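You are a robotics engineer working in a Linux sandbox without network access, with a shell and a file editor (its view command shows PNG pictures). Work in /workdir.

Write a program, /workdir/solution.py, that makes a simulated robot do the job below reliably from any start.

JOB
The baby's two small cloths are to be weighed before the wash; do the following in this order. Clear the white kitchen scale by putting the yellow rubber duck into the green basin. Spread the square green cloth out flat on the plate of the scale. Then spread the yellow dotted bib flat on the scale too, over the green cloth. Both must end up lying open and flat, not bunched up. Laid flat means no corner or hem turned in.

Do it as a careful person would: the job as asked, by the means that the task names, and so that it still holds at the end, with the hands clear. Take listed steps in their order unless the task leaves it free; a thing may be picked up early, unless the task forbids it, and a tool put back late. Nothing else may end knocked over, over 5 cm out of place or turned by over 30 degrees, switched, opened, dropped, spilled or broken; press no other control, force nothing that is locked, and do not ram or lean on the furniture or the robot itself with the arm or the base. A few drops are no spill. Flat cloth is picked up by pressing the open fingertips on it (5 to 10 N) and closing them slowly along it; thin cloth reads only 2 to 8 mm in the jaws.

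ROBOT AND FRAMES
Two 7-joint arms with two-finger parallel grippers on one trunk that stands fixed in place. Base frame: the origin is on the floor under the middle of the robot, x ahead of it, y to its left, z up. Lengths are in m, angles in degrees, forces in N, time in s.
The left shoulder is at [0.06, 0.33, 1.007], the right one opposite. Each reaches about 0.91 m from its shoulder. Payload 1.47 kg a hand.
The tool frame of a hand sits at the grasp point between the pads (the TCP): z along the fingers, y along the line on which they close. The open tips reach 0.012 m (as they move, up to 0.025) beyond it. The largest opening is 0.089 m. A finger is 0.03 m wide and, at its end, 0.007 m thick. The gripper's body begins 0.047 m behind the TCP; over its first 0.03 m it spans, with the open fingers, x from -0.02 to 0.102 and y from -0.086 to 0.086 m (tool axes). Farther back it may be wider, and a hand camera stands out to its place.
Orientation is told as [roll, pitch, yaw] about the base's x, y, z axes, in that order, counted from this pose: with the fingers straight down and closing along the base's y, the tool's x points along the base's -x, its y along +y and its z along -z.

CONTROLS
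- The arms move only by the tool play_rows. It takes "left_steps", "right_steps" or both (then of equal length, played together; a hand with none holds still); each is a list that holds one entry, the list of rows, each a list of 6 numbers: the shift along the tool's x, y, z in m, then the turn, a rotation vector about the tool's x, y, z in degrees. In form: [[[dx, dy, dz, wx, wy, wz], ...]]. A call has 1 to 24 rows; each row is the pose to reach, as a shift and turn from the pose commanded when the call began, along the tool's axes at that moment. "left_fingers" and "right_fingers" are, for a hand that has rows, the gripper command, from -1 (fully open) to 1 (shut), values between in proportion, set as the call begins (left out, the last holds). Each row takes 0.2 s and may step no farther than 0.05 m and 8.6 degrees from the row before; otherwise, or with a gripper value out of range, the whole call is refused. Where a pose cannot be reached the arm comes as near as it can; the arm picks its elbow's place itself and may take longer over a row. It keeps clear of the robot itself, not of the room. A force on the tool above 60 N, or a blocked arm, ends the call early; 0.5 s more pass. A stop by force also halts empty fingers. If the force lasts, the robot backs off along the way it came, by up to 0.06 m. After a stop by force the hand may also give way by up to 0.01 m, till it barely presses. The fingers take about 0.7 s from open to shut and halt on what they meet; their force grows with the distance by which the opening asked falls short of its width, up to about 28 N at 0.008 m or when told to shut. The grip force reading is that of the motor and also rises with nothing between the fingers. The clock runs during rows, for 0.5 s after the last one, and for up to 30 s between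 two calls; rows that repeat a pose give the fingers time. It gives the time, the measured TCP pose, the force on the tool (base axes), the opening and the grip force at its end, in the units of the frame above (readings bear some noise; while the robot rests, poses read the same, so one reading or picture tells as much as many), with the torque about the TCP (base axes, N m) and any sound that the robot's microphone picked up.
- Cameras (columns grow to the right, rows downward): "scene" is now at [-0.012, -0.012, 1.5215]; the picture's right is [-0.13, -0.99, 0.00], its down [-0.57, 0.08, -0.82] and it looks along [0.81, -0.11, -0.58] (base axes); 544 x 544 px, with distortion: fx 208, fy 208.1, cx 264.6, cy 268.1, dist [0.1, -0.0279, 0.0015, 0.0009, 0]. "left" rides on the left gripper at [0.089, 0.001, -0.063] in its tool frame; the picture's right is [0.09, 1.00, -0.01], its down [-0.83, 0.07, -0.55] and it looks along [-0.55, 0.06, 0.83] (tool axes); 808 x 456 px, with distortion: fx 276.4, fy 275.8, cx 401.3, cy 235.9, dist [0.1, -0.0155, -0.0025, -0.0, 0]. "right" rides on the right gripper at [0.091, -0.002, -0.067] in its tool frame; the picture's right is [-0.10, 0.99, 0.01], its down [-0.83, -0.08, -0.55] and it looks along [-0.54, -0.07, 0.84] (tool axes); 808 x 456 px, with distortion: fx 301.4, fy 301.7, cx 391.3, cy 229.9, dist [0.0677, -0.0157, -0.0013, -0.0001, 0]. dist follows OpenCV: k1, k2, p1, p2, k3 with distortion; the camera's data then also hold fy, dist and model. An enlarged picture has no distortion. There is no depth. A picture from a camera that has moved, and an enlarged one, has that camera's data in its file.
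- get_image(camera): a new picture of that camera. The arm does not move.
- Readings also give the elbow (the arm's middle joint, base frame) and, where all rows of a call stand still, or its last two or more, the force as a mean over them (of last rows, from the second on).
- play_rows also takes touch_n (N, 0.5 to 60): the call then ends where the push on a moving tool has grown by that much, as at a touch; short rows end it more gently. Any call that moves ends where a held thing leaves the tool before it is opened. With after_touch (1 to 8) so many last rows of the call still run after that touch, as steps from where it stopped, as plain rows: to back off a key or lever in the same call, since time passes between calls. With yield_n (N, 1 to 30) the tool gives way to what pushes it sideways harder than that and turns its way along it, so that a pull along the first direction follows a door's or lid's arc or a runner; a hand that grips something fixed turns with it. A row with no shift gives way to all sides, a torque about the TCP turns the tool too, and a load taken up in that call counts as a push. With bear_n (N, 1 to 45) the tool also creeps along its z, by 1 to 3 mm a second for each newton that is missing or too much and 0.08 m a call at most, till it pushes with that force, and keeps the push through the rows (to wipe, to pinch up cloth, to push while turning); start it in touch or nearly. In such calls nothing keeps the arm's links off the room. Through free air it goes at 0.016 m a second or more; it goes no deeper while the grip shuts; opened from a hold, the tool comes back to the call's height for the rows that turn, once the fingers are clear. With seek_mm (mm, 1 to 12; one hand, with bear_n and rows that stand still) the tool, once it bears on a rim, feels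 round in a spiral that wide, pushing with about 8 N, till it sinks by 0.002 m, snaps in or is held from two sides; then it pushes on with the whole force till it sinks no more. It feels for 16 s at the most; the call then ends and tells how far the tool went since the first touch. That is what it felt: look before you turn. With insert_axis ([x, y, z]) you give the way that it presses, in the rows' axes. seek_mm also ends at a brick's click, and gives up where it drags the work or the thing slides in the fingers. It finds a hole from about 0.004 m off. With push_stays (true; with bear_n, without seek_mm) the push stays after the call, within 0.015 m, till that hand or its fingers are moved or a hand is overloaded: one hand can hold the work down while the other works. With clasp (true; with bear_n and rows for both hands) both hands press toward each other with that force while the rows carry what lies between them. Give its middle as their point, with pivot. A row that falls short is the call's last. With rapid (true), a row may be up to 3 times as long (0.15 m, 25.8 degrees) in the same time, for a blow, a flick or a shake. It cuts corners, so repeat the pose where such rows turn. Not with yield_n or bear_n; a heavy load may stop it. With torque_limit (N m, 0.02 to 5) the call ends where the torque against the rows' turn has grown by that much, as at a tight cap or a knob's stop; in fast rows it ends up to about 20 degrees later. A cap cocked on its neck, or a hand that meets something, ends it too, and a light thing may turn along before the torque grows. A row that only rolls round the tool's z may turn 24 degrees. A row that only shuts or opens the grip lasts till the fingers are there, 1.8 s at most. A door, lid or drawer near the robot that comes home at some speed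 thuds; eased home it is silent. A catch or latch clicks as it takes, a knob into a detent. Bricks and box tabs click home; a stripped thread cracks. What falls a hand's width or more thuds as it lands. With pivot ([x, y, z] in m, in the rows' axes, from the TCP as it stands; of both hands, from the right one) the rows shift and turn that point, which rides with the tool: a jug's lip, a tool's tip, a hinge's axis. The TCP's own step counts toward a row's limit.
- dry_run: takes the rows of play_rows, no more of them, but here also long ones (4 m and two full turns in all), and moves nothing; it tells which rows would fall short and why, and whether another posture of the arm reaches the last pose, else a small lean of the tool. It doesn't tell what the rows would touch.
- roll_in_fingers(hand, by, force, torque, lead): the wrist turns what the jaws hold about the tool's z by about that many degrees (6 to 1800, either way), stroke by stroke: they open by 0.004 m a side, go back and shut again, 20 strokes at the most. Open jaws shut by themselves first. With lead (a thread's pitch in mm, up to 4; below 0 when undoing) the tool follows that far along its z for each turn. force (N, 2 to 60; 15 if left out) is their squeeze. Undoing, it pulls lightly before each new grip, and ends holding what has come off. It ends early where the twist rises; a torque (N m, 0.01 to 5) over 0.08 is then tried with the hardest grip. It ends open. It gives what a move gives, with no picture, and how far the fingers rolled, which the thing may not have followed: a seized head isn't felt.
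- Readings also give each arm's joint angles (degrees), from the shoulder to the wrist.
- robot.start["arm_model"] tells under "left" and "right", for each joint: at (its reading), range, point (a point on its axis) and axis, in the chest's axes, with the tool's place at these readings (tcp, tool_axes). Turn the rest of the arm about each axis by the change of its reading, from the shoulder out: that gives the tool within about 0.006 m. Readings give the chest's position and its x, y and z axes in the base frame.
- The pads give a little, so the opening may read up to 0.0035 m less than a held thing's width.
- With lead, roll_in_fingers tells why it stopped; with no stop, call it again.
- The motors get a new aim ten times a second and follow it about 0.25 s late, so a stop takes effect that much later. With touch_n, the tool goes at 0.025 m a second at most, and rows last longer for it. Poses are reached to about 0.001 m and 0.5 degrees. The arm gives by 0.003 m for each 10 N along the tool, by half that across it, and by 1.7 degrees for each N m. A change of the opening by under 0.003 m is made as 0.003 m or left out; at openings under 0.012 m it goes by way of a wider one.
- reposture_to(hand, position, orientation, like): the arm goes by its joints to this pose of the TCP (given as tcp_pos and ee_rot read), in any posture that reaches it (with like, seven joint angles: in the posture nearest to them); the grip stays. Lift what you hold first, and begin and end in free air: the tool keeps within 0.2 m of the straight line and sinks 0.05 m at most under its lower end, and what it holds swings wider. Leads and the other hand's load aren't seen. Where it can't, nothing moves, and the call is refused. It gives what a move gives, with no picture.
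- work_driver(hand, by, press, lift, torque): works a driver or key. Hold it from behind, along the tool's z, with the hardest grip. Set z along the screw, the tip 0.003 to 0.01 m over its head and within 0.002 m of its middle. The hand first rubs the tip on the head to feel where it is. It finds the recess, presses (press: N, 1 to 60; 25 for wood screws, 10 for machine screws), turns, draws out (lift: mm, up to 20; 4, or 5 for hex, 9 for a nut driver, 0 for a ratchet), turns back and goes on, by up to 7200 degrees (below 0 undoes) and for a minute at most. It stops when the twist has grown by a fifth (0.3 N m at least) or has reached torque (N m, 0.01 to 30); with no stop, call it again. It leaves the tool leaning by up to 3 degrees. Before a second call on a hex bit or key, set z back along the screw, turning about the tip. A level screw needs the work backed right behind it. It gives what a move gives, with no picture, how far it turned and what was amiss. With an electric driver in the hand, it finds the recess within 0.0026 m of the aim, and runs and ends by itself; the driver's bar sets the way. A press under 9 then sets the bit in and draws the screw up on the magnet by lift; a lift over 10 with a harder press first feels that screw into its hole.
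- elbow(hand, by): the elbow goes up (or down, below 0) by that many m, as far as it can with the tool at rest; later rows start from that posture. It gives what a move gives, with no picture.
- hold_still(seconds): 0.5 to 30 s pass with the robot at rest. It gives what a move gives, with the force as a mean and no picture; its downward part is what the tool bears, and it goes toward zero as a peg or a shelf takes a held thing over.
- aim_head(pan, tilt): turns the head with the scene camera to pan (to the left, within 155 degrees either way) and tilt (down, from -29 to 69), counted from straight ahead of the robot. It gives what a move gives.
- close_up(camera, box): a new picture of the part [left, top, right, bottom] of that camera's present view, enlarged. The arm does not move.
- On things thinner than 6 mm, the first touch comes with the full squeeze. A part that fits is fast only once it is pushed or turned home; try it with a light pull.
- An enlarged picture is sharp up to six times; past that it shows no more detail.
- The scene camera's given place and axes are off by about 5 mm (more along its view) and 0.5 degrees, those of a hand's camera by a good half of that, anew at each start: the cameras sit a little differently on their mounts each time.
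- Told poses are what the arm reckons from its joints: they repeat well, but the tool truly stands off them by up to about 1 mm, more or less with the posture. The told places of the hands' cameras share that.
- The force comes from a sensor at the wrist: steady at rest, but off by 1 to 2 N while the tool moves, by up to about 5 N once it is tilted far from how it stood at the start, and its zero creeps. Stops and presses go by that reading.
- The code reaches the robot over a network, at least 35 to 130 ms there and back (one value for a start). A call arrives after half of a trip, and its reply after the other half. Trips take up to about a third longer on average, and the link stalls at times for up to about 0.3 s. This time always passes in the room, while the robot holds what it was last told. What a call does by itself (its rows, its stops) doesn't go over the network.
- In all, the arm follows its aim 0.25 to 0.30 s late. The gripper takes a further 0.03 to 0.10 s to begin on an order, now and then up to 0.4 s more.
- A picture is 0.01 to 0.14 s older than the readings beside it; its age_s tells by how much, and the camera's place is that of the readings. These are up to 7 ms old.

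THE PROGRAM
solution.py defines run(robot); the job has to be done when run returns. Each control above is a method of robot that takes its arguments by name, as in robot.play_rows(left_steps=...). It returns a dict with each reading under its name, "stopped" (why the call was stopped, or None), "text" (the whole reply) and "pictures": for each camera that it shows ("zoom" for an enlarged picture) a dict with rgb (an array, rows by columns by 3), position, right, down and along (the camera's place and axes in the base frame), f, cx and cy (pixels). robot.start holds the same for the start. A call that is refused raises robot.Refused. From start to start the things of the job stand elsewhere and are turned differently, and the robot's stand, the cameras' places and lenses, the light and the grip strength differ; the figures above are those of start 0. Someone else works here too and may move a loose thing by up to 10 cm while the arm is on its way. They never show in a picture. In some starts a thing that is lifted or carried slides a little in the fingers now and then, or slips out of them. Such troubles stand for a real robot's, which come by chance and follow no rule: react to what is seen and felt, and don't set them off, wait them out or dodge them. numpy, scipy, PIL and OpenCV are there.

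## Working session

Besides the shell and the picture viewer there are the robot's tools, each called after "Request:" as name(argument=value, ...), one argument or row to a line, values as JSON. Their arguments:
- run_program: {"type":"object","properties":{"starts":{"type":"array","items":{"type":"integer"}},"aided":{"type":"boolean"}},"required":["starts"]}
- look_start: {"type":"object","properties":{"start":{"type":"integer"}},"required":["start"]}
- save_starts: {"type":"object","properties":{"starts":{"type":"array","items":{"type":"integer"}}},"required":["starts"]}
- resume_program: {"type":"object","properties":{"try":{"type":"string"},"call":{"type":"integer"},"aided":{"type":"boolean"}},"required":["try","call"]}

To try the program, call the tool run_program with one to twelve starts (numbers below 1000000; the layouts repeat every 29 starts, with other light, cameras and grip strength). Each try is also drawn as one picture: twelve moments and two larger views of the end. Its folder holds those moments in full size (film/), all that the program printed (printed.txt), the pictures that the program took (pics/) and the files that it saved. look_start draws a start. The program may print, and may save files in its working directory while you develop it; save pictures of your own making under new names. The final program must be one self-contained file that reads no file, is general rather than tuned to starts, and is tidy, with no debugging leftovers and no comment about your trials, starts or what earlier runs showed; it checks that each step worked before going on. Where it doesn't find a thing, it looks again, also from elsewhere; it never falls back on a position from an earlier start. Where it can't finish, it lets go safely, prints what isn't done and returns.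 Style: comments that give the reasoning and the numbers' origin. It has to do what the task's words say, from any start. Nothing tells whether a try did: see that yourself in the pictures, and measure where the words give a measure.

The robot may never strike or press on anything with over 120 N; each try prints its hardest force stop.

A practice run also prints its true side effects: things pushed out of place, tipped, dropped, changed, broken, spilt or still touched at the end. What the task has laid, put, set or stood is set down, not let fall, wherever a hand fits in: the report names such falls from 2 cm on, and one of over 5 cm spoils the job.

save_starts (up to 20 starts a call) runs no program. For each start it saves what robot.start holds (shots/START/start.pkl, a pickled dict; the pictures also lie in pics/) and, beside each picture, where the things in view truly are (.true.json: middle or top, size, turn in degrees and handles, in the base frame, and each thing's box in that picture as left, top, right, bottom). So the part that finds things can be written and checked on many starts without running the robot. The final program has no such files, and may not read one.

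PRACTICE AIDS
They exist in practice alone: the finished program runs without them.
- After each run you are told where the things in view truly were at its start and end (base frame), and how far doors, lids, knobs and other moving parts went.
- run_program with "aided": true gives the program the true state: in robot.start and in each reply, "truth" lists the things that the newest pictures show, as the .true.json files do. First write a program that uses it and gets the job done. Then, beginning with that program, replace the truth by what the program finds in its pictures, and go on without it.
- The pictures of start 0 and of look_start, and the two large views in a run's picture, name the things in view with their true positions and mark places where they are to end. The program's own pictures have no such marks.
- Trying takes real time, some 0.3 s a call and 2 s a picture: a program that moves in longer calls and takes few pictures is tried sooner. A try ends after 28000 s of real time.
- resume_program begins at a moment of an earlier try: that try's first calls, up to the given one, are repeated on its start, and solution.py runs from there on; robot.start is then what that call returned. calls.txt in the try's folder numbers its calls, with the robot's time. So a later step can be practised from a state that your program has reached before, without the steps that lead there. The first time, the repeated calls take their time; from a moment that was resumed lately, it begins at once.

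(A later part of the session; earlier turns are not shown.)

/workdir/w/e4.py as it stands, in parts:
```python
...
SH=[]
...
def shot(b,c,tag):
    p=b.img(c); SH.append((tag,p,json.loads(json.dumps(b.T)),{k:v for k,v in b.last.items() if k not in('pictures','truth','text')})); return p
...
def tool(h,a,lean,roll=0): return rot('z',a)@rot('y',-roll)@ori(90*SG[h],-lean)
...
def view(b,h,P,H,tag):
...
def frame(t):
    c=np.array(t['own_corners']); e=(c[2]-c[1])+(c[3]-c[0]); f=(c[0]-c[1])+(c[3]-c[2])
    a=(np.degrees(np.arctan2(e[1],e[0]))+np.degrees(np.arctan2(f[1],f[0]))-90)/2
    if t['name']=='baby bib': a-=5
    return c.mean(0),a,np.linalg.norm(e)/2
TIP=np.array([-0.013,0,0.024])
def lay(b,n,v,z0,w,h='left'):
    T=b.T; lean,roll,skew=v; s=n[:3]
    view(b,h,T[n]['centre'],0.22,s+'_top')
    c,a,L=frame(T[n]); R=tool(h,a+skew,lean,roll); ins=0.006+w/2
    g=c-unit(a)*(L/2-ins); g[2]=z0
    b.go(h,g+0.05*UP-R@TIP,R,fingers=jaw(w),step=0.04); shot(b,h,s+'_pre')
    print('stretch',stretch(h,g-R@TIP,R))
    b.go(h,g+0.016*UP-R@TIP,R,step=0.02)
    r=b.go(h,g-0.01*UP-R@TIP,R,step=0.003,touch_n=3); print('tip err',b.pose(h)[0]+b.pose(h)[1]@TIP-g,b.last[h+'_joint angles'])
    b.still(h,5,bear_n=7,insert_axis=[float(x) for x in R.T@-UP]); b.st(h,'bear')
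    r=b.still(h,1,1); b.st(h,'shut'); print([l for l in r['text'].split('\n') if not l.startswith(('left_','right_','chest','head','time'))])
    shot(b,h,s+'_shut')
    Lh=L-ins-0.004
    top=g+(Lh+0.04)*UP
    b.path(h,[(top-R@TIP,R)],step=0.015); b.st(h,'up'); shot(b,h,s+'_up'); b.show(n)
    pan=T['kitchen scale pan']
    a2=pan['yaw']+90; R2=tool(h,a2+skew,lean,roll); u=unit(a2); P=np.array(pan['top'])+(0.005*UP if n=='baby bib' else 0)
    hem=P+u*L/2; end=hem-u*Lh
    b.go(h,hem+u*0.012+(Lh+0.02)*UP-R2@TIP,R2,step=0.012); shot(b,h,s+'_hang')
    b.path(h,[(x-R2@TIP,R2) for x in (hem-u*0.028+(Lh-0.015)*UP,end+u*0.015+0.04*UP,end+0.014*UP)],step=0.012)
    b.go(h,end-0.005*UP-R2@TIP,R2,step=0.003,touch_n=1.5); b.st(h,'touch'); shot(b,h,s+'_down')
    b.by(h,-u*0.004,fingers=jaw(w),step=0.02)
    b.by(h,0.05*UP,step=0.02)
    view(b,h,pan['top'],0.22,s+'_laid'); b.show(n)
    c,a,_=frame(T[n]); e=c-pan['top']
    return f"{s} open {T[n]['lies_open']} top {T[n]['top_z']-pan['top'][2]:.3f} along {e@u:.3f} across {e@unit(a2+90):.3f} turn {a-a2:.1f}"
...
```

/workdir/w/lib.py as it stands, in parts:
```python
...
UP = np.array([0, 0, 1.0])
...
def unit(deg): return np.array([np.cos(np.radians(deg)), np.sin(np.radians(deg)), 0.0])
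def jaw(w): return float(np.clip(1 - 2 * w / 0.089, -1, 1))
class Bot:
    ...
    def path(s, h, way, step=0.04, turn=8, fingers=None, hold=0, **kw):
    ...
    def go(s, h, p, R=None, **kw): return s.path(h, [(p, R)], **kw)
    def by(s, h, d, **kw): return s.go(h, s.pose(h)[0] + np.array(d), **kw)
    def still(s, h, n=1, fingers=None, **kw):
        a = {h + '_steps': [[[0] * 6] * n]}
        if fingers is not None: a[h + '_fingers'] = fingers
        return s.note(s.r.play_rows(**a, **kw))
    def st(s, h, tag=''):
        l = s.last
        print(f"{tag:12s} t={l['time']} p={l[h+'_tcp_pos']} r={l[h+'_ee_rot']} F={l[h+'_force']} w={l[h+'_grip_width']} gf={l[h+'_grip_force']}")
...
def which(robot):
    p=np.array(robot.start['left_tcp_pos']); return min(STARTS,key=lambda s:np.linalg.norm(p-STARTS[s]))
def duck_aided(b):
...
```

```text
                                                                                                                                                                                                                                                                                                                                                                                                                                                                                                                                                                                                                                                                                                                                                                                                                                                                                                                                                                                                                                                                                                                                                                                                                                                                                                                                                                                                                                                        
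(25, 0, 25)
wip open 1.0 top 0.007 along -0.000 across 0.002 turn 2.4
bab open 0.54 top 0.037 along 0.015 across 0.006 turn 9.5

start 6: the program ran to its end; ended at 95 s after 74 calls; force stops 0; side effects: none; picture: runs/006_start6/film.png
truly, at the start (base frame, m): rubber duck middle [0.56, 0.164, 0.803], turned -84.0 degrees; drip basin middle [0.562, -0.048, 0.798], turned -89.0 degrees; wiping cloth middle [0.741, 0.194, 0.755], its own corners [[0.674, 0.258, 0.755], [0.678, 0.131, 0.755], [0.804, 0.131, 0.757], [0.801, 0.258, 0.755]], 100% lying open; kitchen scale pan top [0.56, 0.164, 0.769], turned -84.0 degrees; baby bib middle [0.727, 0.35, 0.755], its own corners [[0.661, 0.393, 0.755], [0.677, 0.296, 0.755], [0.796, 0.309, 0.755], [0.78, 0.406, 0.755]], 100% lying open; kitchen scale tare button middle [0.469, 0.104, 0.77], slid to -0.0 (shut 0.0, open 0.002); kitchen scale middle [0.543, 0.162, 0.76], turned -84.0 degrees
truly, at the end (base frame, m): rubber duck middle [0.563, -0.055, 0.79], turned -84.0 degrees; drip basin middle [0.562, -0.048, 0.798], turned -89.0 degrees; wiping cloth middle [0.554, 0.156, 0.771], its own corners [[0.491, 0.224, 0.771], [0.489, 0.097, 0.772], [0.614, 0.091, 0.774], [0.617, 0.217, 0.772]], 100% lying open; kitchen scale pan top [0.56, 0.164, 0.769], turned -84.0 degrees; baby bib middle [0.559, 0.161, 0.779], its own corners [[0.495, 0.201, 0.777], [0.518, 0.11, 0.777], [0.617, 0.115, 0.776], [0.612, 0.21, 0.777]], 95% lying open; kitchen scale middle [0.543, 0.162, 0.76], turned -84.0 degrees; kitchen scale tare button middle [0.469, 0.104, 0.77], slid to -0.0 (shut 0.0, open 0.002); teething ring middle [0.673, 0.587, 0.758]; heated roller middle [0.756, 0.457, 0.78], turned -84.0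 degrees; heated roller middle [0.749, 0.521, 0.78], turned -84.0 degrees
truly, parts that move: kitchen scale tare button slides from 0 (shut) to 2 (open) mm: -0 at the start, -0 to -0 on the way, -0 at the end; baby clothes washer timer turns from 0 (shut) to 270 (open) degrees: 0 at the start, 0 to 0 on the way, 0 at the end; baby clothes washer lid turns from 0 (shut) to 100 (open) degrees: -0 at the start, -0 to -0 on the way, -0 at the end; roller heater switch turns from 0 (shut) to 18 (open) degrees: -0 at the start, -0 to -0 on the way, -0 at the end; top right drawer unit drawer slides from 0 (shut) to 456 (open) mm: 0 at the start, 0 to 0 on the way, 0 at the end; second right drawer unit drawer slides from 0 (shut) to 456 (open) mm: 0 at the start, 0 to 0 on the way, 0 at the end; third right drawer unit drawer slides from 0 (shut) to 456 (open) mm: 0 at the start, 0 to 0 on the way, 0 at the end
] F=[-0.4, 0.7, 7.3] w=0.0255 gf=0.1
shut         t=77.0 p=[0.6886, 0.3454, 0.7827] r=[-0.2, 19.7, 92.4] F=[-1.1, -0.3, 6.5] w=0.0027 gf=28.5
["left joints allow a turn about the tool's z of: [50.0, -300.0]"]
up           t=79.4 p=[0.6875, 0.3452, 0.9115] r=[0.3, 20.1, 93.2] F=[0.2, 0.1, -0.4] w=0.0027 gf=27.8
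    baby bib {'centre': [0.683, 0.344, 0.842], 'top_z': 0.89, 'own_corners': [[0.655, 0.379, 0.873], [0.662, 0.306, 0.884], [0.683, 0.311, 0.785], [0.678, 0.377, 0.785]], 'lies_open': 0.28}
  stopped: stopped in row 7 (left hand): the force on the tool changed by as much as was asked; the commanded pose now lies on the row's line, as far along as the tool got
touch        t=89.4 p=[0.5236, 0.1567, 0.8034] r=[-0.2, 19.8, 95.8] F=[0.3, -0.1, 1.0] w=0.0027 gf=27.5
    baby bib {'centre': [0.559, 0.161, 0.779], 'top_z': 0.795, 'own_corners': [[0.495, 0.201, 0.777], [0.518, 0.11, 0.777], [0.617, 0.115, 0.776], [0.612, 0.21, 0.777]], 'lies_open': 0.95}
                                                                                                                                                                                                                                                                                                                                                                                                                                                                                                                                                                                                                                                                                                                                                                                                                                                                                                                                                                                                                                                                                                                                                                                                                                                                                                                                                                                                                                                        
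(20, 0, 0)
wip open 1.0 top 0.007 along -0.004 across -0.005 turn -7.9
bab open 0.95 top 0.026 along -0.000 across -0.005 turn -4.9

start 8: the program ran to its end; ended at 91 s after 74 calls; force stops 0; side effects: none; picture: runs/006_start8/film.png
truly, at the start (base frame, m): rubber duck middle [0.509, 0.123, 0.809], turned -76.0 degrees; drip basin middle [0.504, -0.104, 0.804], turned -89.0 degrees; wiping cloth middle [0.687, 0.147, 0.76], its own corners [[0.624, 0.215, 0.76], [0.621, 0.087, 0.76], [0.747, 0.08, 0.762], [0.751, 0.208, 0.76]], 100% lying open; kitchen scale pan top [0.509, 0.123, 0.774], turned -76.0 degrees; baby bib middle [0.682, 0.305, 0.76], its own corners [[0.618, 0.351, 0.76], [0.629, 0.253, 0.76], [0.749, 0.26, 0.76], [0.738, 0.358, 0.76]], 100% lying open; kitchen scale tare button middle [0.428, 0.05, 0.775], slid to -0.0 (shut 0.0, open 0.002); kitchen scale middle [0.493, 0.119, 0.766], turned -76.0 degrees; baby clothes washer timer middle [0.682, -0.148, 0.794], turned to 0.0 degrees (shut 0.0, open 270.0)
truly, at the end (base frame, m): rubber duck middle [0.504, -0.105, 0.796], turned -77.0 degrees; drip basin middle [0.504, -0.104, 0.804], turned -89.0 degrees; wiping cloth middle [0.688, 0.147, 0.76], its own corners [[0.625, 0.214, 0.76], [0.621, 0.09, 0.76], [0.747, 0.08, 0.762], [0.752, 0.208, 0.76]], 100% lying open; kitchen scale pan top [0.509, 0.123, 0.774], turned -76.0 degrees; baby bib middle [0.686, 0.305, 0.76], its own corners [[0.623, 0.35, 0.76], [0.632, 0.254, 0.76], [0.752, 0.26, 0.76], [0.741, 0.358, 0.76]], 100% lying open; teething ring middle [0.64, 0.546, 0.763]; heated roller middle [0.705, 0.41, 0.785], turned -77.0 degrees; heated roller middle [0.714, 0.476, 0.785], turned -87.0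 degrees; kitchen scale middle [0.493, 0.119, 0.766], turned -76.0 degrees; folded glasses middle [0.661, 0.677, 0.776], turned -87.0 degrees; kitchen scale tare button middle [0.428, 0.05, 0.775], slid to -0.0 (shut 0.0, open 0.002)
truly, parts that move: kitchen scale tare button slides from 0 (shut) to 2 (open) mm: -0 at the start, -0 to -0 on the way, -0 at the end; baby clothes washer timer turns from 0 (shut) to 270 (open) degrees: 0 at the start, 0 to 0 on the way, 0 at the end; baby clothes washer lid turns from 0 (shut) to 100 (open) degrees: -0 at the start, -0 to -0 on the way, -0 at the end; roller heater switch turns from 0 (shut) to 18 (open) degrees: -0 at the start, -0 to -0 on the way, -0 at the end; top right drawer unit drawer slides from 0 (shut) to 459 (open) mm: 0 at the start, 0 to 0 on the way, 0 at the end; second right drawer unit drawer slides from 0 (shut) to 459 (open) mm: 0 at the start, 0 to 0 on the way, 0 at the end
, 19.0, 82.4] F=[-3.8, -1.4, 3.7] w=0.0259 gf=0.0
shut         t=70.7 p=[0.6334, 0.3011, 0.7871] r=[-21.4, 19.0, 82.3] F=[-2.4, -1.3, 1.7] w=0.0 gf=22.0
["left joints allow a turn about the tool's z of: [120.0, -310.0]"]
up           t=73.3 p=[0.633, 0.3023, 0.9187] r=[-21.0, 18.8, 83.1] F=[-3.1, -1.0, -0.8] w=0.0 gf=22.5
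    baby bib {'centre': [0.686, 0.305, 0.76], 'top_z': 0.762, 'own_corners': [[0.623, 0.35, 0.76], [0.632, 0.254, 0.76], [0.752, 0.26, 0.76], [0.741, 0.358, 0.76]], 'lies_open': 1.0}
  stopped: stopped in row 7 (left hand): the force on the tool changed by as much as was asked; the commanded pose now lies on the row's line, as far along as the tool got
touch        t=84.1 p=[0.4648, 0.1087, 0.8014] r=[-21.2, 18.7, 96.9] F=[-3.6, -1.6, -0.4] w=0.0 gf=22.6
    baby bib {'centre': [0.686, 0.305, 0.76], 'top_z': 0.762, 'own_corners': [[0.623, 0.35, 0.76], [0.632, 0.254, 0.76], [0.752, 0.26, 0.76], [0.741, 0.358, 0.76]], 'lies_open': 1.0}
                                                                                                                                                                                                                                                                                                                                                                                                                                                                                                                                                                                                                                                                                                                                                                                                                                                                                                                                                                                                                                                                                                                                                                                                                                                                                                                                                                                                                                                        
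(20, 20, 0)
wip open 1.0 top -0.011 along 0.178 across -0.019 turn -16.8
bab open 1.0 top -0.012 along 0.217 across 0.134 turn -14.4

start 10: the program ran to its end; ended at 99 s after 74 calls; force stops 0; side effects: none; picture: runs/006_start10/film.png
truly, at the start (base frame, m): rubber duck middle [0.482, 0.062, 0.819], turned -66.0 degrees; drip basin middle [0.521, -0.191, 0.813], turned -75.0 degrees; wiping cloth middle [0.669, 0.068, 0.769], its own corners [[0.601, 0.135, 0.769], [0.603, 0.005, 0.769], [0.733, 0.003, 0.771], [0.731, 0.133, 0.769]], 100% lying open; kitchen scale pan top [0.482, 0.062, 0.783], turned -66.0 degrees; baby bib middle [0.656, 0.229, 0.769], its own corners [[0.589, 0.274, 0.769], [0.604, 0.174, 0.769], [0.726, 0.186, 0.769], [0.711, 0.286, 0.769]], 100% lying open; kitchen scale middle [0.466, 0.056, 0.774], turned -66.0 degrees; kitchen scale tare button middle [0.413, -0.025, 0.784], slid to -0.0 (shut 0.0, open 0.002); heated roller middle [0.672, 0.325, 0.794], turned -93.0 degrees
truly, at the end (base frame, m): rubber duck middle [0.523, -0.195, 0.805], turned -66.0 degrees; drip basin middle [0.522, -0.191, 0.813], turned -75.0 degrees; wiping cloth middle [0.486, 0.069, 0.792], its own corners [[0.409, 0.073, 0.786], [0.472, 0.007, 0.786], [0.562, 0.093, 0.786], [0.525, 0.081, 0.785]], 51% lying open; kitchen scale pan top [0.482, 0.062, 0.783], turned -66.0 degrees; baby bib middle [0.653, 0.228, 0.769], its own corners [[0.584, 0.269, 0.769], [0.604, 0.178, 0.769], [0.725, 0.187, 0.769], [0.702, 0.284, 0.769]], 100% lying open; teething ring middle [0.603, 0.473, 0.772]; heated roller middle [0.681, 0.405, 0.794], turned -85.0 degrees; heated roller middle [0.672, 0.325, 0.794], turned -93.0 degrees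; folded glasses middle [0.619, 0.608, 0.785], turned -85.0 degrees; baby clothes washer timer middle [0.676, -0.232, 0.804], turned to 0.0 degrees (shut 0.0, open 270.0); ultrasonic cleaner start button middle [0.702, 0.573, 0.796], slid to -0.0 (shut 0.0, open 0.004); heated roller middle [0.782, 0.419, 0.846], turned -85.0 degrees; heated roller middle [0.789, 0.348, 0.846], turned -85.0 degrees
truly, parts that move: kitchen scale tare button slides from 0 (shut) to 2 (open) mm: -0 at the start, -0 to -0 on the way, -0 at the end; ultrasonic cleaner start button slides from 0 (shut) to 4 (open) mm: -0 at the start, -0 to -0 on the way, -0 at the end; baby clothes washer timer turns from 0 (shut) to 270 (open) degrees: 0 at the start, 0 to 0 on the way, 0 at the end; baby clothes washer lid turns from 0 (shut) to 100 (open) degrees: -0 at the start, -0 to -0 on the way, -0 at the end; roller heater switch turns from 0 (shut) to 18 (open) degrees: -0 at the start, -0 to -0 on the way, -0 at the end; top right drawer unit drawer slides from 0 (shut) to 468 (open) mm: 0 at the start, 0 to 0 on the way, 0 at the end; second right drawer unit drawer slides from 0 (shut) to 468 (open) mm: 0 at the start, 0 to 0 on the way, 0 at the end
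, 136.8] F=[-2.5, 0.6, 7.6] w=0.026 gf=0.7
shut         t=79.9 p=[0.6155, 0.2289, 0.7974] r=[0.0, 30.3, 136.6] F=[-1.4, 0.8, 7.7] w=0.0072 gf=2.1
["left joints allow a turn about the tool's z of: [180.0, -260.0]"]
up           t=82.6 p=[0.6145, 0.2288, 0.9297] r=[0.1, 29.8, 137.1] F=[-0.5, 0.2, 0.5] w=0.0 gf=17.2
    baby bib {'centre': [0.653, 0.228, 0.769], 'top_z': 0.77, 'own_corners': [[0.584, 0.269, 0.769], [0.604, 0.178, 0.769], [0.725, 0.187, 0.769], [0.702, 0.284, 0.769]], 'lies_open': 1.0}
  stopped: stopped in row 6 (left hand): the force on the tool changed by as much as was asked; the commanded pose now lies on the row's line, as far along as the tool got
touch        t=91.3 p=[0.4461, 0.0467, 0.8206] r=[0.4, 29.9, 159.1] F=[-0.3, -0.1, 1.9] w=0.0 gf=17.4
    baby bib {'centre': [0.653, 0.228, 0.769], 'top_z': 0.77, 'own_corners': [[0.584, 0.269, 0.769], [0.604, 0.178, 0.769], [0.725, 0.187, 0.769], [0.702, 0.284, 0.769]], 'lies_open': 1.0}
                                                                                                                                                                                                                                                                                                                                                                                                                                                                                                                                                                                                                                                                                                                                                                                                                                                                                                                                                                                                                                                                                                                                                                                                                                                                                                                                                                                                                                                        
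(30, 0, 45)
wip open 0.49 top 0.026 along 0.008 across -0.004 turn 23.6
bab open 1.0 top -0.013 along 0.225 across 0.083 turn -19.7

start 11: the program ran to its end; ended at 95 s after 74 calls; force stops 0; side effects: none; picture: runs/006_start11/film.png
truly, at the start (base frame, m): rubber duck middle [0.558, 0.081, 0.805], turned -76.0 degrees; drip basin middle [0.592, -0.151, 0.8], turned -89.0 degrees; wiping cloth middle [0.741, 0.077, 0.756], its own corners [[0.675, 0.143, 0.756], [0.677, 0.015, 0.757], [0.804, 0.013, 0.759], [0.803, 0.141, 0.757]], 100% lying open; kitchen scale pan top [0.558, 0.081, 0.77], turned -76.0 degrees; baby bib middle [0.73, 0.235, 0.756], its own corners [[0.664, 0.279, 0.756], [0.679, 0.181, 0.756], [0.798, 0.193, 0.756], [0.784, 0.29, 0.756]], 100% lying open; kitchen scale middle [0.542, 0.077, 0.762], turned -76.0 degrees; kitchen scale tare button middle [0.477, 0.008, 0.771], slid to -0.0 (shut 0.0, open 0.002)
truly, at the end (base frame, m): rubber duck middle [0.593, -0.156, 0.792], turned -78.0 degrees; drip basin middle [0.592, -0.151, 0.8], turned -89.0 degrees; wiping cloth middle [0.747, 0.079, 0.757], its own corners [[0.683, 0.147, 0.756], [0.68, 0.02, 0.757], [0.807, 0.013, 0.759], [0.81, 0.14, 0.757]], 100% lying open; kitchen scale pan top [0.558, 0.081, 0.77], turned -76.0 degrees; baby bib middle [0.738, 0.238, 0.757], its own corners [[0.674, 0.285, 0.756], [0.685, 0.187, 0.756], [0.805, 0.194, 0.756], [0.794, 0.292, 0.756]], 100% lying open; teething ring middle [0.679, 0.475, 0.76]; folded glasses middle [0.695, 0.606, 0.773], turned -85.0 degrees; heated roller middle [0.755, 0.407, 0.781], turned -85.0 degrees
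truly, parts that move: kitchen scale tare button slides from 0 (shut) to 2 (open) mm: -0 at the start, -0 to -0 on the way, -0 at the end; baby clothes washer timer turns from 0 (shut) to 270 (open) degrees: 0 at the start, 0 to 0 on the way, 0 at the end; baby clothes washer lid turns from 0 (shut) to 100 (open) degrees: -0 at the start, -0 to -0 on the way, -0 at the end; roller heater switch turns from 0 (shut) to 18 (open) degrees: -0 at the start, -0 to -0 on the way, -0 at the end; top right drawer unit drawer slides from 0 (shut) to 459 (open) mm: 0 at the start, 0 to 0 on the way, 0 at the end; second right drawer unit drawer slides from 0 (shut) to 459 (open) mm: 0 at the start, 0 to 0 on the way, 0 at the end; third right drawer unit drawer slides from 0 (shut) to 459 (open) mm: 0 at the start, 0 to 0 on the way, 0 at the end; ultrasonic cleaner start button slides from 0 (shut) to 4 (open) mm: -0 at the start, -0 to -0 on the way, -0 at the end
F=[-1.8, -0.6, 7.3] w=0.026 gf=0.4
shut         t=74.5 p=[0.6858, 0.2327, 0.7846] r=[-13.7, 29.5, 110.2] F=[0.1, -0.4, 3.3] w=0.0 gf=22.9
["left joints allow a turn about the tool's z of: [60.0, -290.0]"]
up           t=77.0 p=[0.6839, 0.2317, 0.9159] r=[-13.9, 29.1, 110.2] F=[-0.5, -0.1, 0.1] w=0.0 gf=22.9
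    baby bib {'centre': [0.738, 0.238, 0.757], 'top_z': 0.758, 'own_corners': [[0.674, 0.285, 0.756], [0.685, 0.187, 0.756], [0.805, 0.194, 0.756], [0.794, 0.292, 0.756]], 'lies_open': 1.0}
  stopped: stopped in row 7 (left hand): the force on the tool changed by as much as was asked; the commanded pose now lies on the row's line, as far along as the tool got
touch        t=86.3 p=[0.5169, 0.0691, 0.7988] r=[-13.8, 29.3, 122.0] F=[-0.3, -0.2, 0.1] w=0.0 gf=22.7
    baby bib {'centre': [0.738, 0.238, 0.757], 'top_z': 0.758, 'own_corners': [[0.674, 0.285, 0.756], [0.685, 0.187, 0.756], [0.805, 0.194, 0.756], [0.794, 0.292, 0.756]], 'lies_open': 1.0}
                                                                                                                                                                                                                                                                                                                                                                                                                                                                                                                                                                                                                                                                                                                                                                                                                                                                                                                                                                                                                                                                                                                                                                                                                                                                                                                                                                                                                                                        
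(45, 12, 25)
wip open 1.0 top -0.010 along 0.181 across -0.046 turn -16.3
bab open 1.0 top -0.012 along 0.214 across 0.110 turn -14.1

start 12: the program ran to its end; ended at 92 s after 74 calls; force stops 0; side effects: none; picture: runs/006_start12/film.png
truly, at the start (base frame, m): rubber duck middle [0.51, -0.101, 0.802], turned -100.0 degrees; drip basin middle [0.492, -0.344, 0.797], turned -108.0 degrees; wiping cloth middle [0.693, -0.095, 0.753], its own corners [[0.635, -0.02, 0.753], [0.62, -0.148, 0.753], [0.747, -0.168, 0.755], [0.763, -0.04, 0.753]], 100% lying open; kitchen scale pan top [0.51, -0.101, 0.767], turned -100.0 degrees; baby bib middle [0.702, 0.065, 0.753], its own corners [[0.642, 0.118, 0.753], [0.644, 0.017, 0.753], [0.765, 0.013, 0.753], [0.764, 0.113, 0.753]], 100% lying open; kitchen scale tare button middle [0.405, -0.135, 0.768], slid to -0.0 (shut 0.0, open 0.002); kitchen scale middle [0.494, -0.098, 0.758], turned -100.0 degrees; baby clothes washer timer middle [0.659, -0.391, 0.788], turned to 0.0 degrees (shut 0.0, open 270.0)
truly, at the end (base frame, m): rubber duck middle [0.491, -0.349, 0.789], turned -111.0 degrees; drip basin middle [0.492, -0.343, 0.797], turned -108.0 degrees; wiping cloth middle [0.506, -0.116, 0.772], its own corners [[0.456, -0.05, 0.77], [0.43, -0.152, 0.77], [0.552, -0.19, 0.772], [0.559, -0.066, 0.769]], 85% lying open; kitchen scale pan top [0.51, -0.101, 0.767], turned -100.0 degrees; baby bib middle [0.51, -0.101, 0.781], its own corners [[0.457, -0.047, 0.782], [0.461, -0.142, 0.776], [0.548, -0.161, 0.778], [0.573, -0.071, 0.771]], 86% lying open; baby clothes washer timer middle [0.659, -0.391, 0.788], turned to 0.0 degrees (shut 0.0, open 270.0); kitchen scale tare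 button middle [0.405, -0.135, 0.768], slid to -0.0 (shut 0.0, open 0.002); folded glasses middle [0.717, 0.442, 0.769], turned -92.0 degrees; teething ring middle [0.684, 0.312, 0.756]; baby clothes washer lid middle [0.805, -0.398, 0.994], turned to -0.0 degrees (shut 0.0, open 100.0); kitchen scale middle [0.494, -0.098, 0.758], turned -100.0 degrees; measuring jug middle [0.717, 0.648, 0.818], turned -92.0 degrees
truly, parts that move: kitchen scale tare button slides from 0 (shut) to 2 (open) mm: -0 at the start, -0 to -0 on the way, -0 at the end; baby clothes washer timer turns from 0 (shut) to 270 (open) degrees: 0 at the start, 0 to 0 on the way, 0 at the end; baby clothes washer lid turns from 0 (shut) to 100 (open) degrees: -0 at the start, -0 to -0 on the way, -0 at the end; roller heater switch turns from 0 (shut) to 18 (open) degrees: -0 at the start, -0 to -0 on the way, -0 at the end; top right drawer unit drawer slides from 0 (shut) to 464 (open) mm: 0 at the start, 0 to 0 on the way, 0 at the end; second right drawer unit drawer slides from 0 (shut) to 464 (open) mm: 0 at the start, 0 to 0 on the way, 0 at the end; third right drawer unit drawer slides from 0 (shut) to 464 (open) mm: 0 at the start, 0 to 0 on the way, 0 at the end; ultrasonic cleaner start button slides from 0 (shut) to 4 (open) mm: -0 at the start, -0 to -0 on the way, -0 at the end
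[-1.0, 1.1, 6.9] w=0.026 gf=0.2
shut         t=73.2 p=[0.6633, 0.0675, 0.7817] r=[-0.5, 25.0, 83.9] F=[-0.2, 0.7, 6.8] w=0.0032 gf=22.1
["left joints allow a turn about the tool's z of: [120.0, -290.0]"]
up           t=75.6 p=[0.6619, 0.0681, 0.9109] r=[0.3, 25.0, 84.4] F=[0.1, 0.2, -0.5] w=0.0032 gf=21.7
    baby bib {'centre': [0.658, 0.064, 0.84], 'top_z': 0.889, 'own_corners': [[0.637, 0.107, 0.873], [0.628, 0.032, 0.886], [0.657, 0.027, 0.782], [0.656, 0.096, 0.781]], 'lies_open': 0.3}
  stopped: stopped in row 6 (left hand): the force on the tool changed by as much as was asked; the commanded pose now lies on the row's line, as far along as the tool got
touch        t=84.8 p=[0.4733, -0.0959, 0.8021] r=[0.0, 25.0, 79.9] F=[0.4, -0.1, 1.5] w=0.0032 gf=21.8
    baby bib {'centre': [0.51, -0.101, 0.781], 'top_z': 0.804, 'own_corners': [[0.457, -0.047, 0.782], [0.461, -0.142, 0.776], [0.548, -0.161, 0.778], [0.573, -0.071, 0.771]], 'lies_open': 0.86}
                                                                                                                                                                                                                                                                                                                                                                                                                                                                                                                                                                                                                                                                                                                                                                                                                                                                                                                                                                                                                                                                                                                                                                                                                                                                                                                                                                                                                                                        
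(25, 0, 0)
wip open 0.83 top 0.024 along -0.008 across -0.015 turn -1.2
bab open 0.86 top 0.037 along 0.000 across -0.004 turn -4.2

start 13: the program ran to its end; ended at 99 s after 74 calls; force stops 0; side effects: none; picture: runs/006_start13/film.png
truly, at the start (base frame, m): rubber duck middle [0.545, 0.118, 0.82], turned -91.0 degrees; drip basin middle [0.545, -0.125, 0.815], turned -93.0 degrees; wiping cloth middle [0.723, 0.137, 0.771], its own corners [[0.661, 0.208, 0.771], [0.654, 0.079, 0.771], [0.782, 0.068, 0.773], [0.79, 0.197, 0.771]], 100% lying open; kitchen scale pan top [0.545, 0.118, 0.785], turned -91.0 degrees; baby bib middle [0.722, 0.297, 0.771], its own corners [[0.659, 0.346, 0.771], [0.667, 0.246, 0.771], [0.789, 0.25, 0.771], [0.78, 0.35, 0.771]], 100% lying open; kitchen scale tare button middle [0.447, 0.068, 0.786], slid to -0.0 (shut 0.0, open 0.002); kitchen scale middle [0.528, 0.119, 0.776], turned -91.0 degrees; baby clothes washer timer middle [0.71, -0.161, 0.805], turned to 0.0 degrees (shut 0.0, open 270.0); heated roller middle [0.718, 0.393, 0.796], turned -41.0 degrees
truly, at the end (base frame, m): rubber duck middle [0.545, -0.13, 0.807], turned -91.0 degrees; drip basin middle [0.545, -0.125, 0.815], turned -93.0 degrees; wiping cloth middle [0.543, 0.119, 0.788], its own corners [[0.478, 0.187, 0.788], [0.477, 0.058, 0.788], [0.605, 0.053, 0.79], [0.607, 0.182, 0.788]], 100% lying open; kitchen scale pan top [0.545, 0.118, 0.785], turned -91.0 degrees; baby bib middle [0.54, 0.114, 0.793], its own corners [[0.481, 0.165, 0.793], [0.481, 0.072, 0.793], [0.599, 0.06, 0.793], [0.602, 0.16, 0.793]], 100% lying open; heated roller middle [0.718, 0.393, 0.796], turned -41.0 degrees; teething ring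 middle [0.687, 0.543, 0.774]; kitchen scale middle [0.528, 0.119, 0.776], turned -91.0 degrees; kitchen scale tare button middle [0.447, 0.068, 0.786], slid to -0.0 (shut 0.0, open 0.002); heated roller middle [0.759, 0.47, 0.796], turned -89.0 degrees
truly, parts that move: kitchen scale tare button slides from 0 (shut) to 2 (open) mm: -0 at the start, -0 to -0 on the way, -0 at the end; baby clothes washer timer turns from 0 (shut) to 270 (open) degrees: 0 at the start, 0 to 0 on the way, 0 at the end; baby clothes washer lid turns from 0 (shut) to 100 (open) degrees: -0 at the start, -0 to -0 on the way, -0 at the end; roller heater switch turns from 0 (shut) to 18 (open) degrees: -0 at the start, -0 to -0 on the way, -0 at the end; top right drawer unit drawer slides from 0 (shut) to 465 (open) mm: 0 at the start, 0 to 0 on the way, 0 at the end; second right drawer unit drawer slides from 0 (shut) to 465 (open) mm: 0 at the start, 0 to 0 on the way, 0 at the end; third right drawer unit drawer slides from 0 (shut) to 465 (open) mm: 0 at the start, 0 to 0 on the way, 0 at the end; ultrasonic cleaner start button slides from 0 (shut) to 4 (open) mm: -0 at the start, -0 to -0 on the way, -0 at the end
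.9, 88.4] F=[-1.3, -0.3, 6.7] w=0.0261 gf=0.2
shut         t=79.1 p=[0.6827, 0.2894, 0.7973] r=[0.1, 10.1, 88.4] F=[0.6, 0.0, 6.0] w=0.0032 gf=24.0
["left joints allow a turn about the tool's z of: [60.0, -300.0]"]
up           t=82.7 p=[0.6805, 0.2909, 0.9272] r=[0.2, 10.1, 88.4] F=[-0.4, 0.1, -0.1] w=0.0032 gf=23.5
    baby bib {'centre': [0.681, 0.295, 0.861], 'top_z': 0.907, 'own_corners': [[0.658, 0.342, 0.894], [0.659, 0.256, 0.896], [0.679, 0.244, 0.807], [0.679, 0.338, 0.802]], 'lies_open': 0.26}
  stopped: stopped in row 7 (left hand): the force on the tool changed by as much as was asked; the commanded pose now lies on the row's line, as far along as the tool got
touch        t=92.4 p=[0.5076, 0.11, 0.8182] r=[0.2, 10.1, 88.9] F=[-0.2, 0.1, 1.5] w=0.0032 gf=23.7
    baby bib {'centre': [0.54, 0.114, 0.793], 'top_z': 0.797, 'own_corners': [[0.481, 0.165, 0.793], [0.481, 0.072, 0.793], [0.599, 0.06, 0.793], [0.602, 0.16, 0.793]], 'lies_open': 1.0}
                                                                                                                                                                                                                                                                                                                                                                                                                                                                                                                                                                                                                                                                                                                                                                                                                                                                                                                                                                                                                                                                                                                                                                                                                                                                                                                                                                                                                                                        
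(10, 0, 0)
wip open 1.0 top 0.007 along 0.001 across 0.002 turn -1.1
bab open 1.0 top 0.012 along -0.004 across -0.004 turn -6.5

start 15: the program ran to its end; ended at 95 s after 74 calls; force stops 0; side effects: none; picture: runs/006_start15/film.png
truly, at the start (base frame, m): rubber duck middle [0.515, 0.152, 0.807], turned -93.0 degrees; drip basin middle [0.548, -0.087, 0.802], turned -84.0 degrees; wiping cloth middle [0.704, 0.149, 0.757], its own corners [[0.637, 0.216, 0.757], [0.639, 0.086, 0.758], [0.768, 0.085, 0.76], [0.766, 0.214, 0.758]], 100% lying open; kitchen scale pan top [0.515, 0.152, 0.771], turned -93.0 degrees; baby bib middle [0.692, 0.31, 0.757], its own corners [[0.625, 0.354, 0.758], [0.64, 0.255, 0.757], [0.762, 0.267, 0.757], [0.747, 0.366, 0.757]], 100% lying open; kitchen scale tare button middle [0.414, 0.105, 0.772], slid to -0.0 (shut 0.0, open 0.002); kitchen scale middle [0.498, 0.153, 0.763], turned -93.0 degrees
truly, at the end (base frame, m): rubber duck middle [0.549, -0.09, 0.794], turned -93.0 degrees; drip basin middle [0.548, -0.087, 0.802], turned -84.0 degrees; wiping cloth middle [0.514, 0.147, 0.774], its own corners [[0.453, 0.219, 0.774], [0.444, 0.089, 0.775], [0.573, 0.078, 0.776], [0.581, 0.207, 0.774]], 100% lying open; kitchen scale pan top [0.515, 0.152, 0.771], turned -93.0 degrees; baby bib middle [0.51, 0.147, 0.781], its own corners [[0.451, 0.193, 0.779], [0.449, 0.108, 0.78], [0.569, 0.093, 0.78], [0.571, 0.193, 0.78]], 100% lying open; teething ring middle [0.64, 0.553, 0.761]; kitchen scale middle [0.498, 0.153, 0.763], turned -93.0 degrees; heated roller middle [0.708, 0.401, 0.783], turned -87.0 degrees; kitchen scale tare button middle [0.414, 0.105, 0.772], slid to -0.0 (shut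 0.0, open 0.002); heated roller middle [0.717, 0.485, 0.783], turned -85.0 degrees; folded glasses middle [0.655, 0.687, 0.774], turned -85.0 degrees
truly, parts that move: kitchen scale tare button slides from 0 (shut) to 2 (open) mm: -0 at the start, -0 to -0 on the way, -0 at the end; baby clothes washer timer turns from 0 (shut) to 270 (open) degrees: 0 at the start, 0 to 0 on the way, 0 at the end; baby clothes washer lid turns from 0 (shut) to 100 (open) degrees: -0 at the start, -0 to -0 on the way, -0 at the end; roller heater switch turns from 0 (shut) to 18 (open) degrees: -0 at the start, -0 to -0 on the way, -0 at the end; top right drawer unit drawer slides from 0 (shut) to 467 (open) mm: 0 at the start, 0 to 0 on the way, 0 at the end; second right drawer unit drawer slides from 0 (shut) to 467 (open) mm: 0 at the start, 0 to 0 on the way, 0 at the end
5.1, 92.1] F=[-0.6, -0.2, 6.9] w=0.02 gf=0.2
shut         t=77.1 p=[0.6492, 0.303, 0.7839] r=[0.1, 15.0, 92.2] F=[-0.2, -0.1, 6.6] w=0.0035 gf=10.9
["left joints allow a turn about the tool's z of: [60.0, -300.0]"]
up           t=79.8 p=[0.6477, 0.3026, 0.9205] r=[0.1, 15.0, 91.8] F=[0.1, 0.3, -0.7] w=0.0033 gf=10.7
    baby bib {'centre': [0.647, 0.304, 0.852], 'top_z': 0.899, 'own_corners': [[0.631, 0.35, 0.877], [0.627, 0.262, 0.89], [0.636, 0.254, 0.797], [0.641, 0.351, 0.797]], 'lies_open': 0.26}
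  stopped: stopped in row 5 (left hand): the force on the tool changed by as much as was asked; the commanded pose now lies on the row's line, as far along as the tool got
touch        t=88.7 p=[0.4736, 0.1481, 0.8103] r=[0.0, 15.0, 86.9] F=[0.1, 0.1, -0.2] w=0.0033 gf=10.9
    baby bib {'centre': [0.51, 0.147, 0.781], 'top_z': 0.793, 'own_corners': [[0.451, 0.193, 0.779], [0.449, 0.108, 0.78], [0.569, 0.093, 0.78], [0.571, 0.193, 0.78]], 'lies_open': 1.0}
                                                                                                                                                                                                                                                                                                                                                                                                                                                                                                                                                                                                                                                                                                                                                                                                                                                                                                                                                                                                                                                                                                                                                                                                                                                                                                                                                                                                                                                        
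(15, 0, 0)
wip open 1.0 top 0.008 along -0.000 across -0.003 turn -1.8
bab open 1.0 top 0.022 along -0.005 across -0.006 turn -4.4
```

```bash
cd /workdir; cat > w/sh.py <<'E'
import sys,pickle,cv2,numpy as np
# sh.py run starts tags [W] [crop]
run,starts,tags=sys.argv[1],sys.argv[2].split(','),sys.argv[3].split(',')
W=int(sys.argv[4]) if len(sys.argv)>4 else 240
crop=len(sys.argv)<=5
rows=[]
for s in starts:
    S=pickle.load(open(f'runs/{run}_start{s}/shots.pkl','rb')); D={x[0]:x[1] for x in S}; r=[]
    for t in tags:
        i=D[t]['rgb'][...,::-1] if t in D else np.zeros((456,808,3),np.uint8)
        if crop and i.shape[1]==808: i=i[30:430,200:600]
        i=cv2.resize(i,(W,W if crop else W*456//808),interpolation=cv2.INTER_AREA)
        cv2.putText(i,f'{s} {t}',(3,12),0,0.42,(0,0,0),3);cv2.putText(i,f'{s} {t}',(3,12),0,0.42,(0,255,255),1); r.append(i)
    rows.append(np.hstack(r))
cv2.imwrite('w/o.png',np.vstack(rows))
E
python3 w/sh.py 006 5,6,12,13,15 wip_shut,wip_hang,wip_down,wip_laid,bab_shut,bab_hang,bab_down,bab_laid 230; for s in 0 14 5 9; do grep -E "^(stretch|tip err|view miss)" runs/006_start$s/printed.txt | cut -c1-150; done; grep -h "^grip" runs/006_*/printed.txt | grep -o "F=.*"
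```

```text
stretch 0.635593755093327
tip err [0.0004 0.0002 0.0075] [26.1, 70.8, -20.8, 42.3, 52.4, 53.4, -87.1]
stretch 0.610377576031878
tip err [ 0.0003 -0.0007  0.0071] [17.5, 61.8, -22.9, 58.4, 58.1, 55.4, -103.5]
stretch 0.6320290970060474
tip err [0.0007 0.     0.008 ] [26.3, 69.1, -13.8, 45.3, 50.4, 46.3, -84.4]
stretch 0.6233193089067105
tip err [0.0005 0.0003 0.0084] [15.9, 64.1, -15.1, 52.2, 48.3, 50.9, -91.9]
stretch 0.6319858682921268
tip err [-0.0007  0.0003  0.0059] [28.5, 65.5, 1.8, 48.7, 21.1, 49.7, -56.7]
stretch 0.5880994303727853
tip err [ 0.0013 -0.0008  0.0058] [16.4, 52.3, 1.0, 71.7, 28.5, 44.7, -73.5]
stretch 0.6142686331522932
tip err [-0.0002  0.0002  0.0092] [29.6, 62.8, -8.1, 58.0, 38.1, 42.6, -96.0]
stretch 0.5719060360077087
tip err [ 0.0014 -0.0003  0.009 ] [20.0, 52.1, -10.1, 76.4, 47.4, 41.5, -114.4]
F=[-0.1, 0.2, 0.1] w=0.0648 gf=27.4
F=[-0.2, -0.2, -0.1] w=0.064 gf=23.2
F=[-0.1, -0.2, -0.1] w=0.0628 gf=27.8
F=[0.5, 0.1, -0.1] w=0.0637 gf=26.2
F=[0.5, -0.4, -0.1] w=0.0635 gf=23.9
F=[0.2, 0.0, -0.5] w=0.0656 gf=27.6
F=[0.0, -0.2, 0.0] w=0.064 gf=27.3
F=[0.0, 0.1, 0.2] w=0.0637 gf=28.0
F=[0.0, -0.1, 0.3] w=0.0648 gf=28.0
F=[-0.3, 0.3, 2.3] w=0.0626 gf=27.7
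F=[0.1, -0.3, 1.8] w=0.0629 gf=27.2
F=[-0.3, -0.4, 2.7] w=0.0632 gf=28.1
```

View /workdir/w/o.png

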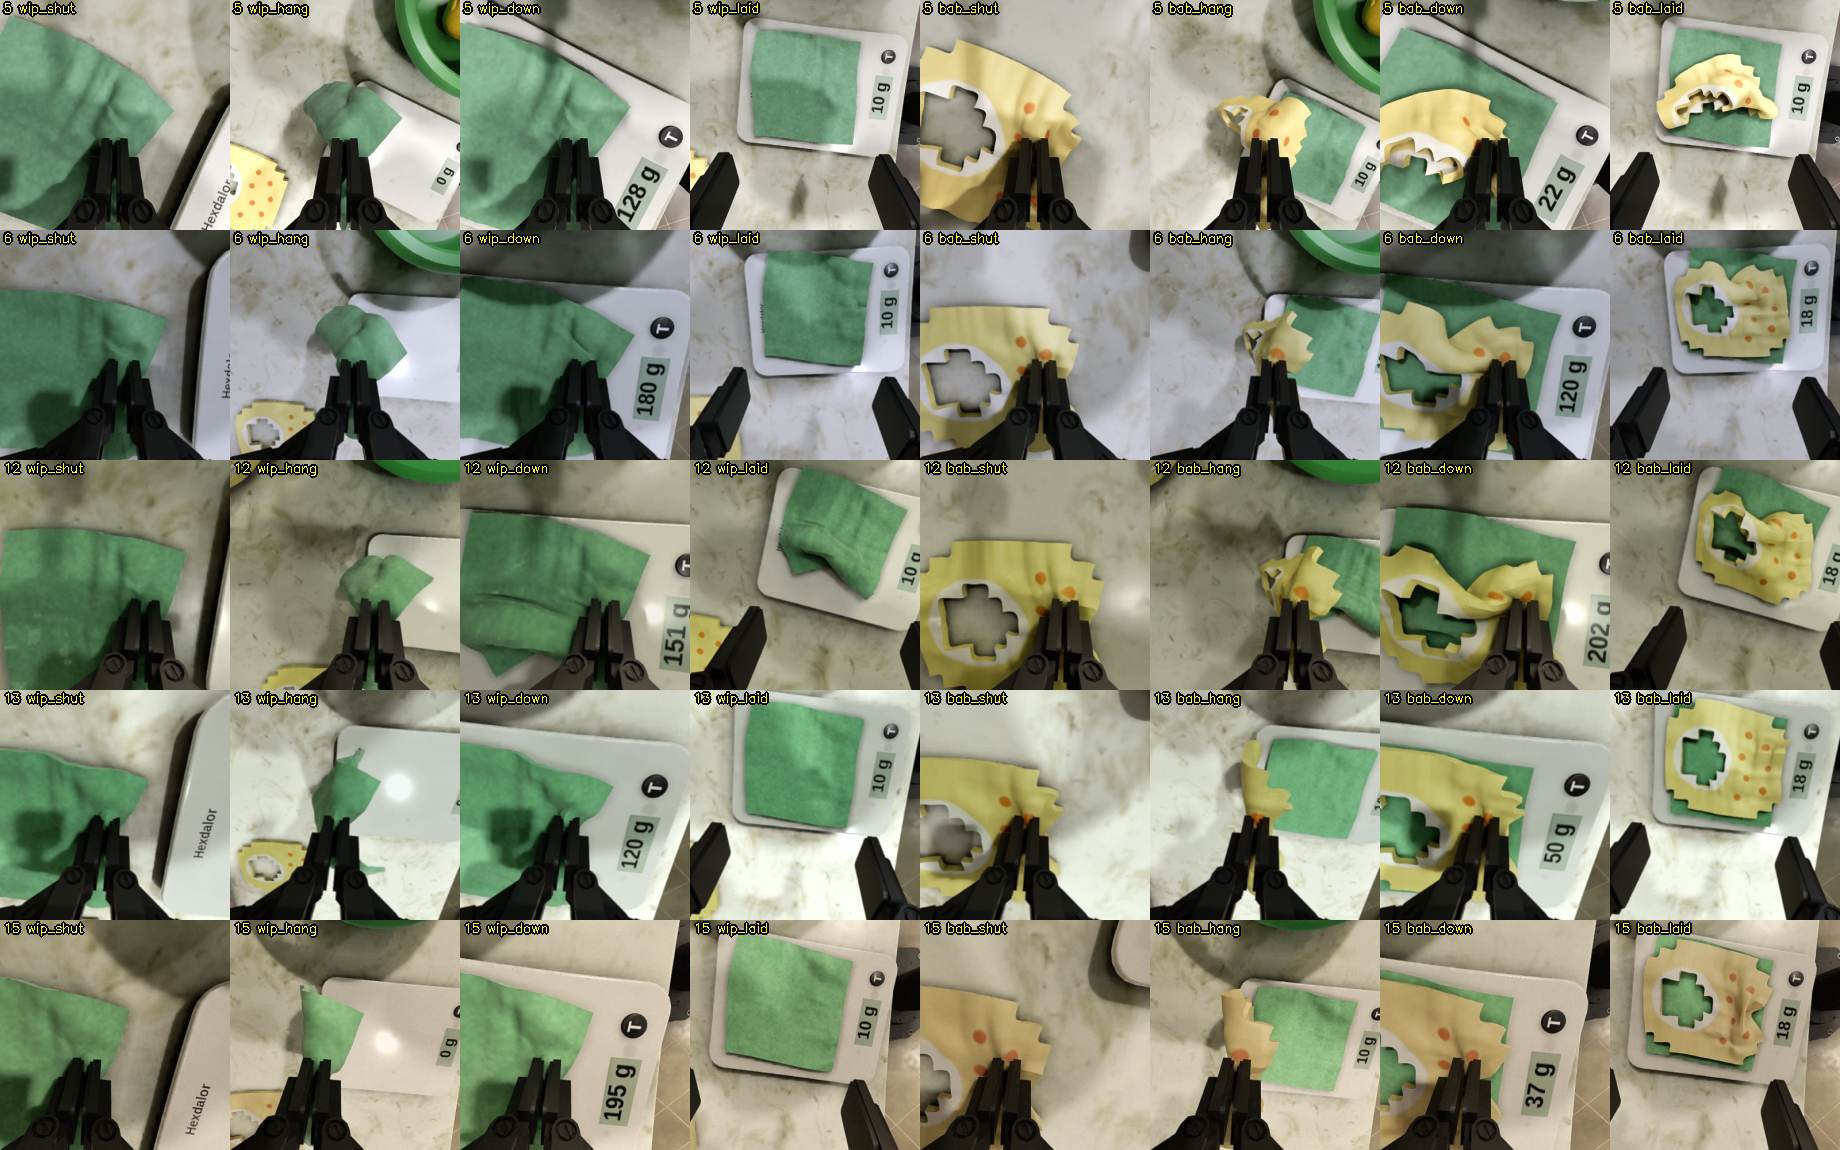

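```bash
cd /workdir; python3 - <<'E'
s=open('w/e4.py').read()
head=s[s.index('SH=[]'):s.index('def lay(')]
open('w/lib2.py','w').write('''
import builtins
_log=[]
def print(*a,**k):
    with open('log.txt','a') as f: builtins.print(*a,**k,file=f)
'''+head)
E
cat > w/e5.py <<'E'
def state(b,n,z):
    t=b.T[n]; c,a,L=frame(t); return dict(open=t['lies_open'],top=round(t['top_z']-z,4),c=[round(x,4) for x in c[:2]],a=round(a,1),L=round(L,4))
def transfer(b,n,v,z0,P,a2,L,tag,h='left'):
    T=b.T; lean,w=v['lean'],v['w']
    c,a,L1=frame(T[n]); oc=np.array(T[n]['own_corners']); m=(oc[0]+oc[1])/2
    if n=='baby bib': m=m-unit(a)*0.005
    R=tool(h,a,lean); ins=v['ins']+w/2
    g=m+unit(a)*ins; g[2]=z0; tip=TIP*[min(1,lean/15),1,1]
    b.path(h,[(g+0.06*UP-R@tip,R),(g+0.014*UP-R@tip,R)],fingers=jaw(w),step=0.04)
    b.go(h,g-0.01*UP-R@tip,R,step=0.003,touch_n=2)
    b.still(h,4,bear_n=v['F'],insert_axis=[float(x) for x in R.T@-UP]); b.st(h,'bear')
    b.still(h,1,1); b.st(h,'shut'); rec=dict(v,tag=tag,w0=b.last[h+'_grip_width'],gf=b.last[h+'_grip_force'])
    Lh=L-ins-w/2+0.006
    top=g+unit(a)*0.06+(Lh+0.04)*UP
    b.path(h,[(g+0.04*UP+unit(a)*0.005-R@tip,R),(top-R@tip,R)],step=0.016); b.st(h,'up'); rec['w1']=b.last[h+'_grip_width']
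    if rec['w1']>0.001:
        R2=tool(h,a2,lean); u=unit(a2); hem=P+u*L/2; end=hem-u*Lh
        b.go(h,np.r_[(hem+u*0.012)[:2],max(P[2]+Lh+0.02,top[2]-0.015)]-R2@tip,R2,step=0.014); shot(b,h,tag+'_hang'); rec['hang']=T[n]['lies_open']; rec['w2']=b.last[h+'_grip_width']
        b.path(h,[(x-R2@tip,R2) for x in (hem+u*0.008+(Lh+0.012)*UP,hem-u*0.025+(Lh-0.015)*UP,end+u*0.015+0.04*UP,end+(0.005+v['rel'])*UP)],step=0.012)
        b.still(h,1,jaw(0.04))
    b.by(h,0.04*UP,step=0.02)
    view(b,h,P,0.24,tag+'_laid')
    rec.update(state(b,n,P[2])); e=np.r_[rec['c'],0]-P; rec['e']=[round(e@unit(a2),4),round(e@unit(a2+90),4),round(rec['a']-a2,1)]
    rec['green']=state(b,'wiping cloth',T['kitchen scale pan']['top'][2])
    print('REC',json.dumps(rec)); return rec
def run(robot):
    b = Bot(robot); T=b.T; s=which(robot); rng=np.random.default_rng(s)
    z0=T['drip basin']['foot_top_z'][0]
    duck_aided(b); view(b,'left',T['wiping cloth']['centre'],0.3,'all')
    def V(F=7): return dict(lean=float(rng.choice([0,6,12])),w=float(rng.choice([0.016,0.021,0.026])),ins=round(rng.uniform(-0.006,0.008),4),rel=float(rng.choice([0.004,0.010,0.016])),F=F)
    pan=T['kitchen scale pan']; P=np.array(pan['top']); a2=pan['yaw']+90
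    Lg=frame(T['wiping cloth'])[2]; c,a,Lb=frame(T['baby bib']); Lb+=0.01
    home=np.array([P[0]+0.04,P[1]+0.21,z0])
    try:
        r=transfer(b,'wiping cloth',V(),z0,P,a2,Lg,'g0')
        r=transfer(b,'wiping cloth',V(),P[2] if r['w1']>0.001 else z0,P,a2,Lg,'g1')
        for k in range(7):
            on=np.linalg.norm(np.array(T['baby bib']['centre'])-P)<0.07
            if on: transfer(b,'baby bib',V(float(rng.choice([2,5]))),P[2]+0.005,home,0,Lb,f'off{k}')
            else: transfer(b,'baby bib',V(),z0,P+0.005*UP,a2,Lb,f'on{k}')
            if T['wiping cloth']['lies_open']<0.9: break
    finally:
        pickle.dump(SH,open('shots.pkl','wb'))
E
cat w/lib.py w/lib2.py w/e5.py > solution.py
```

```text
(no output)
```

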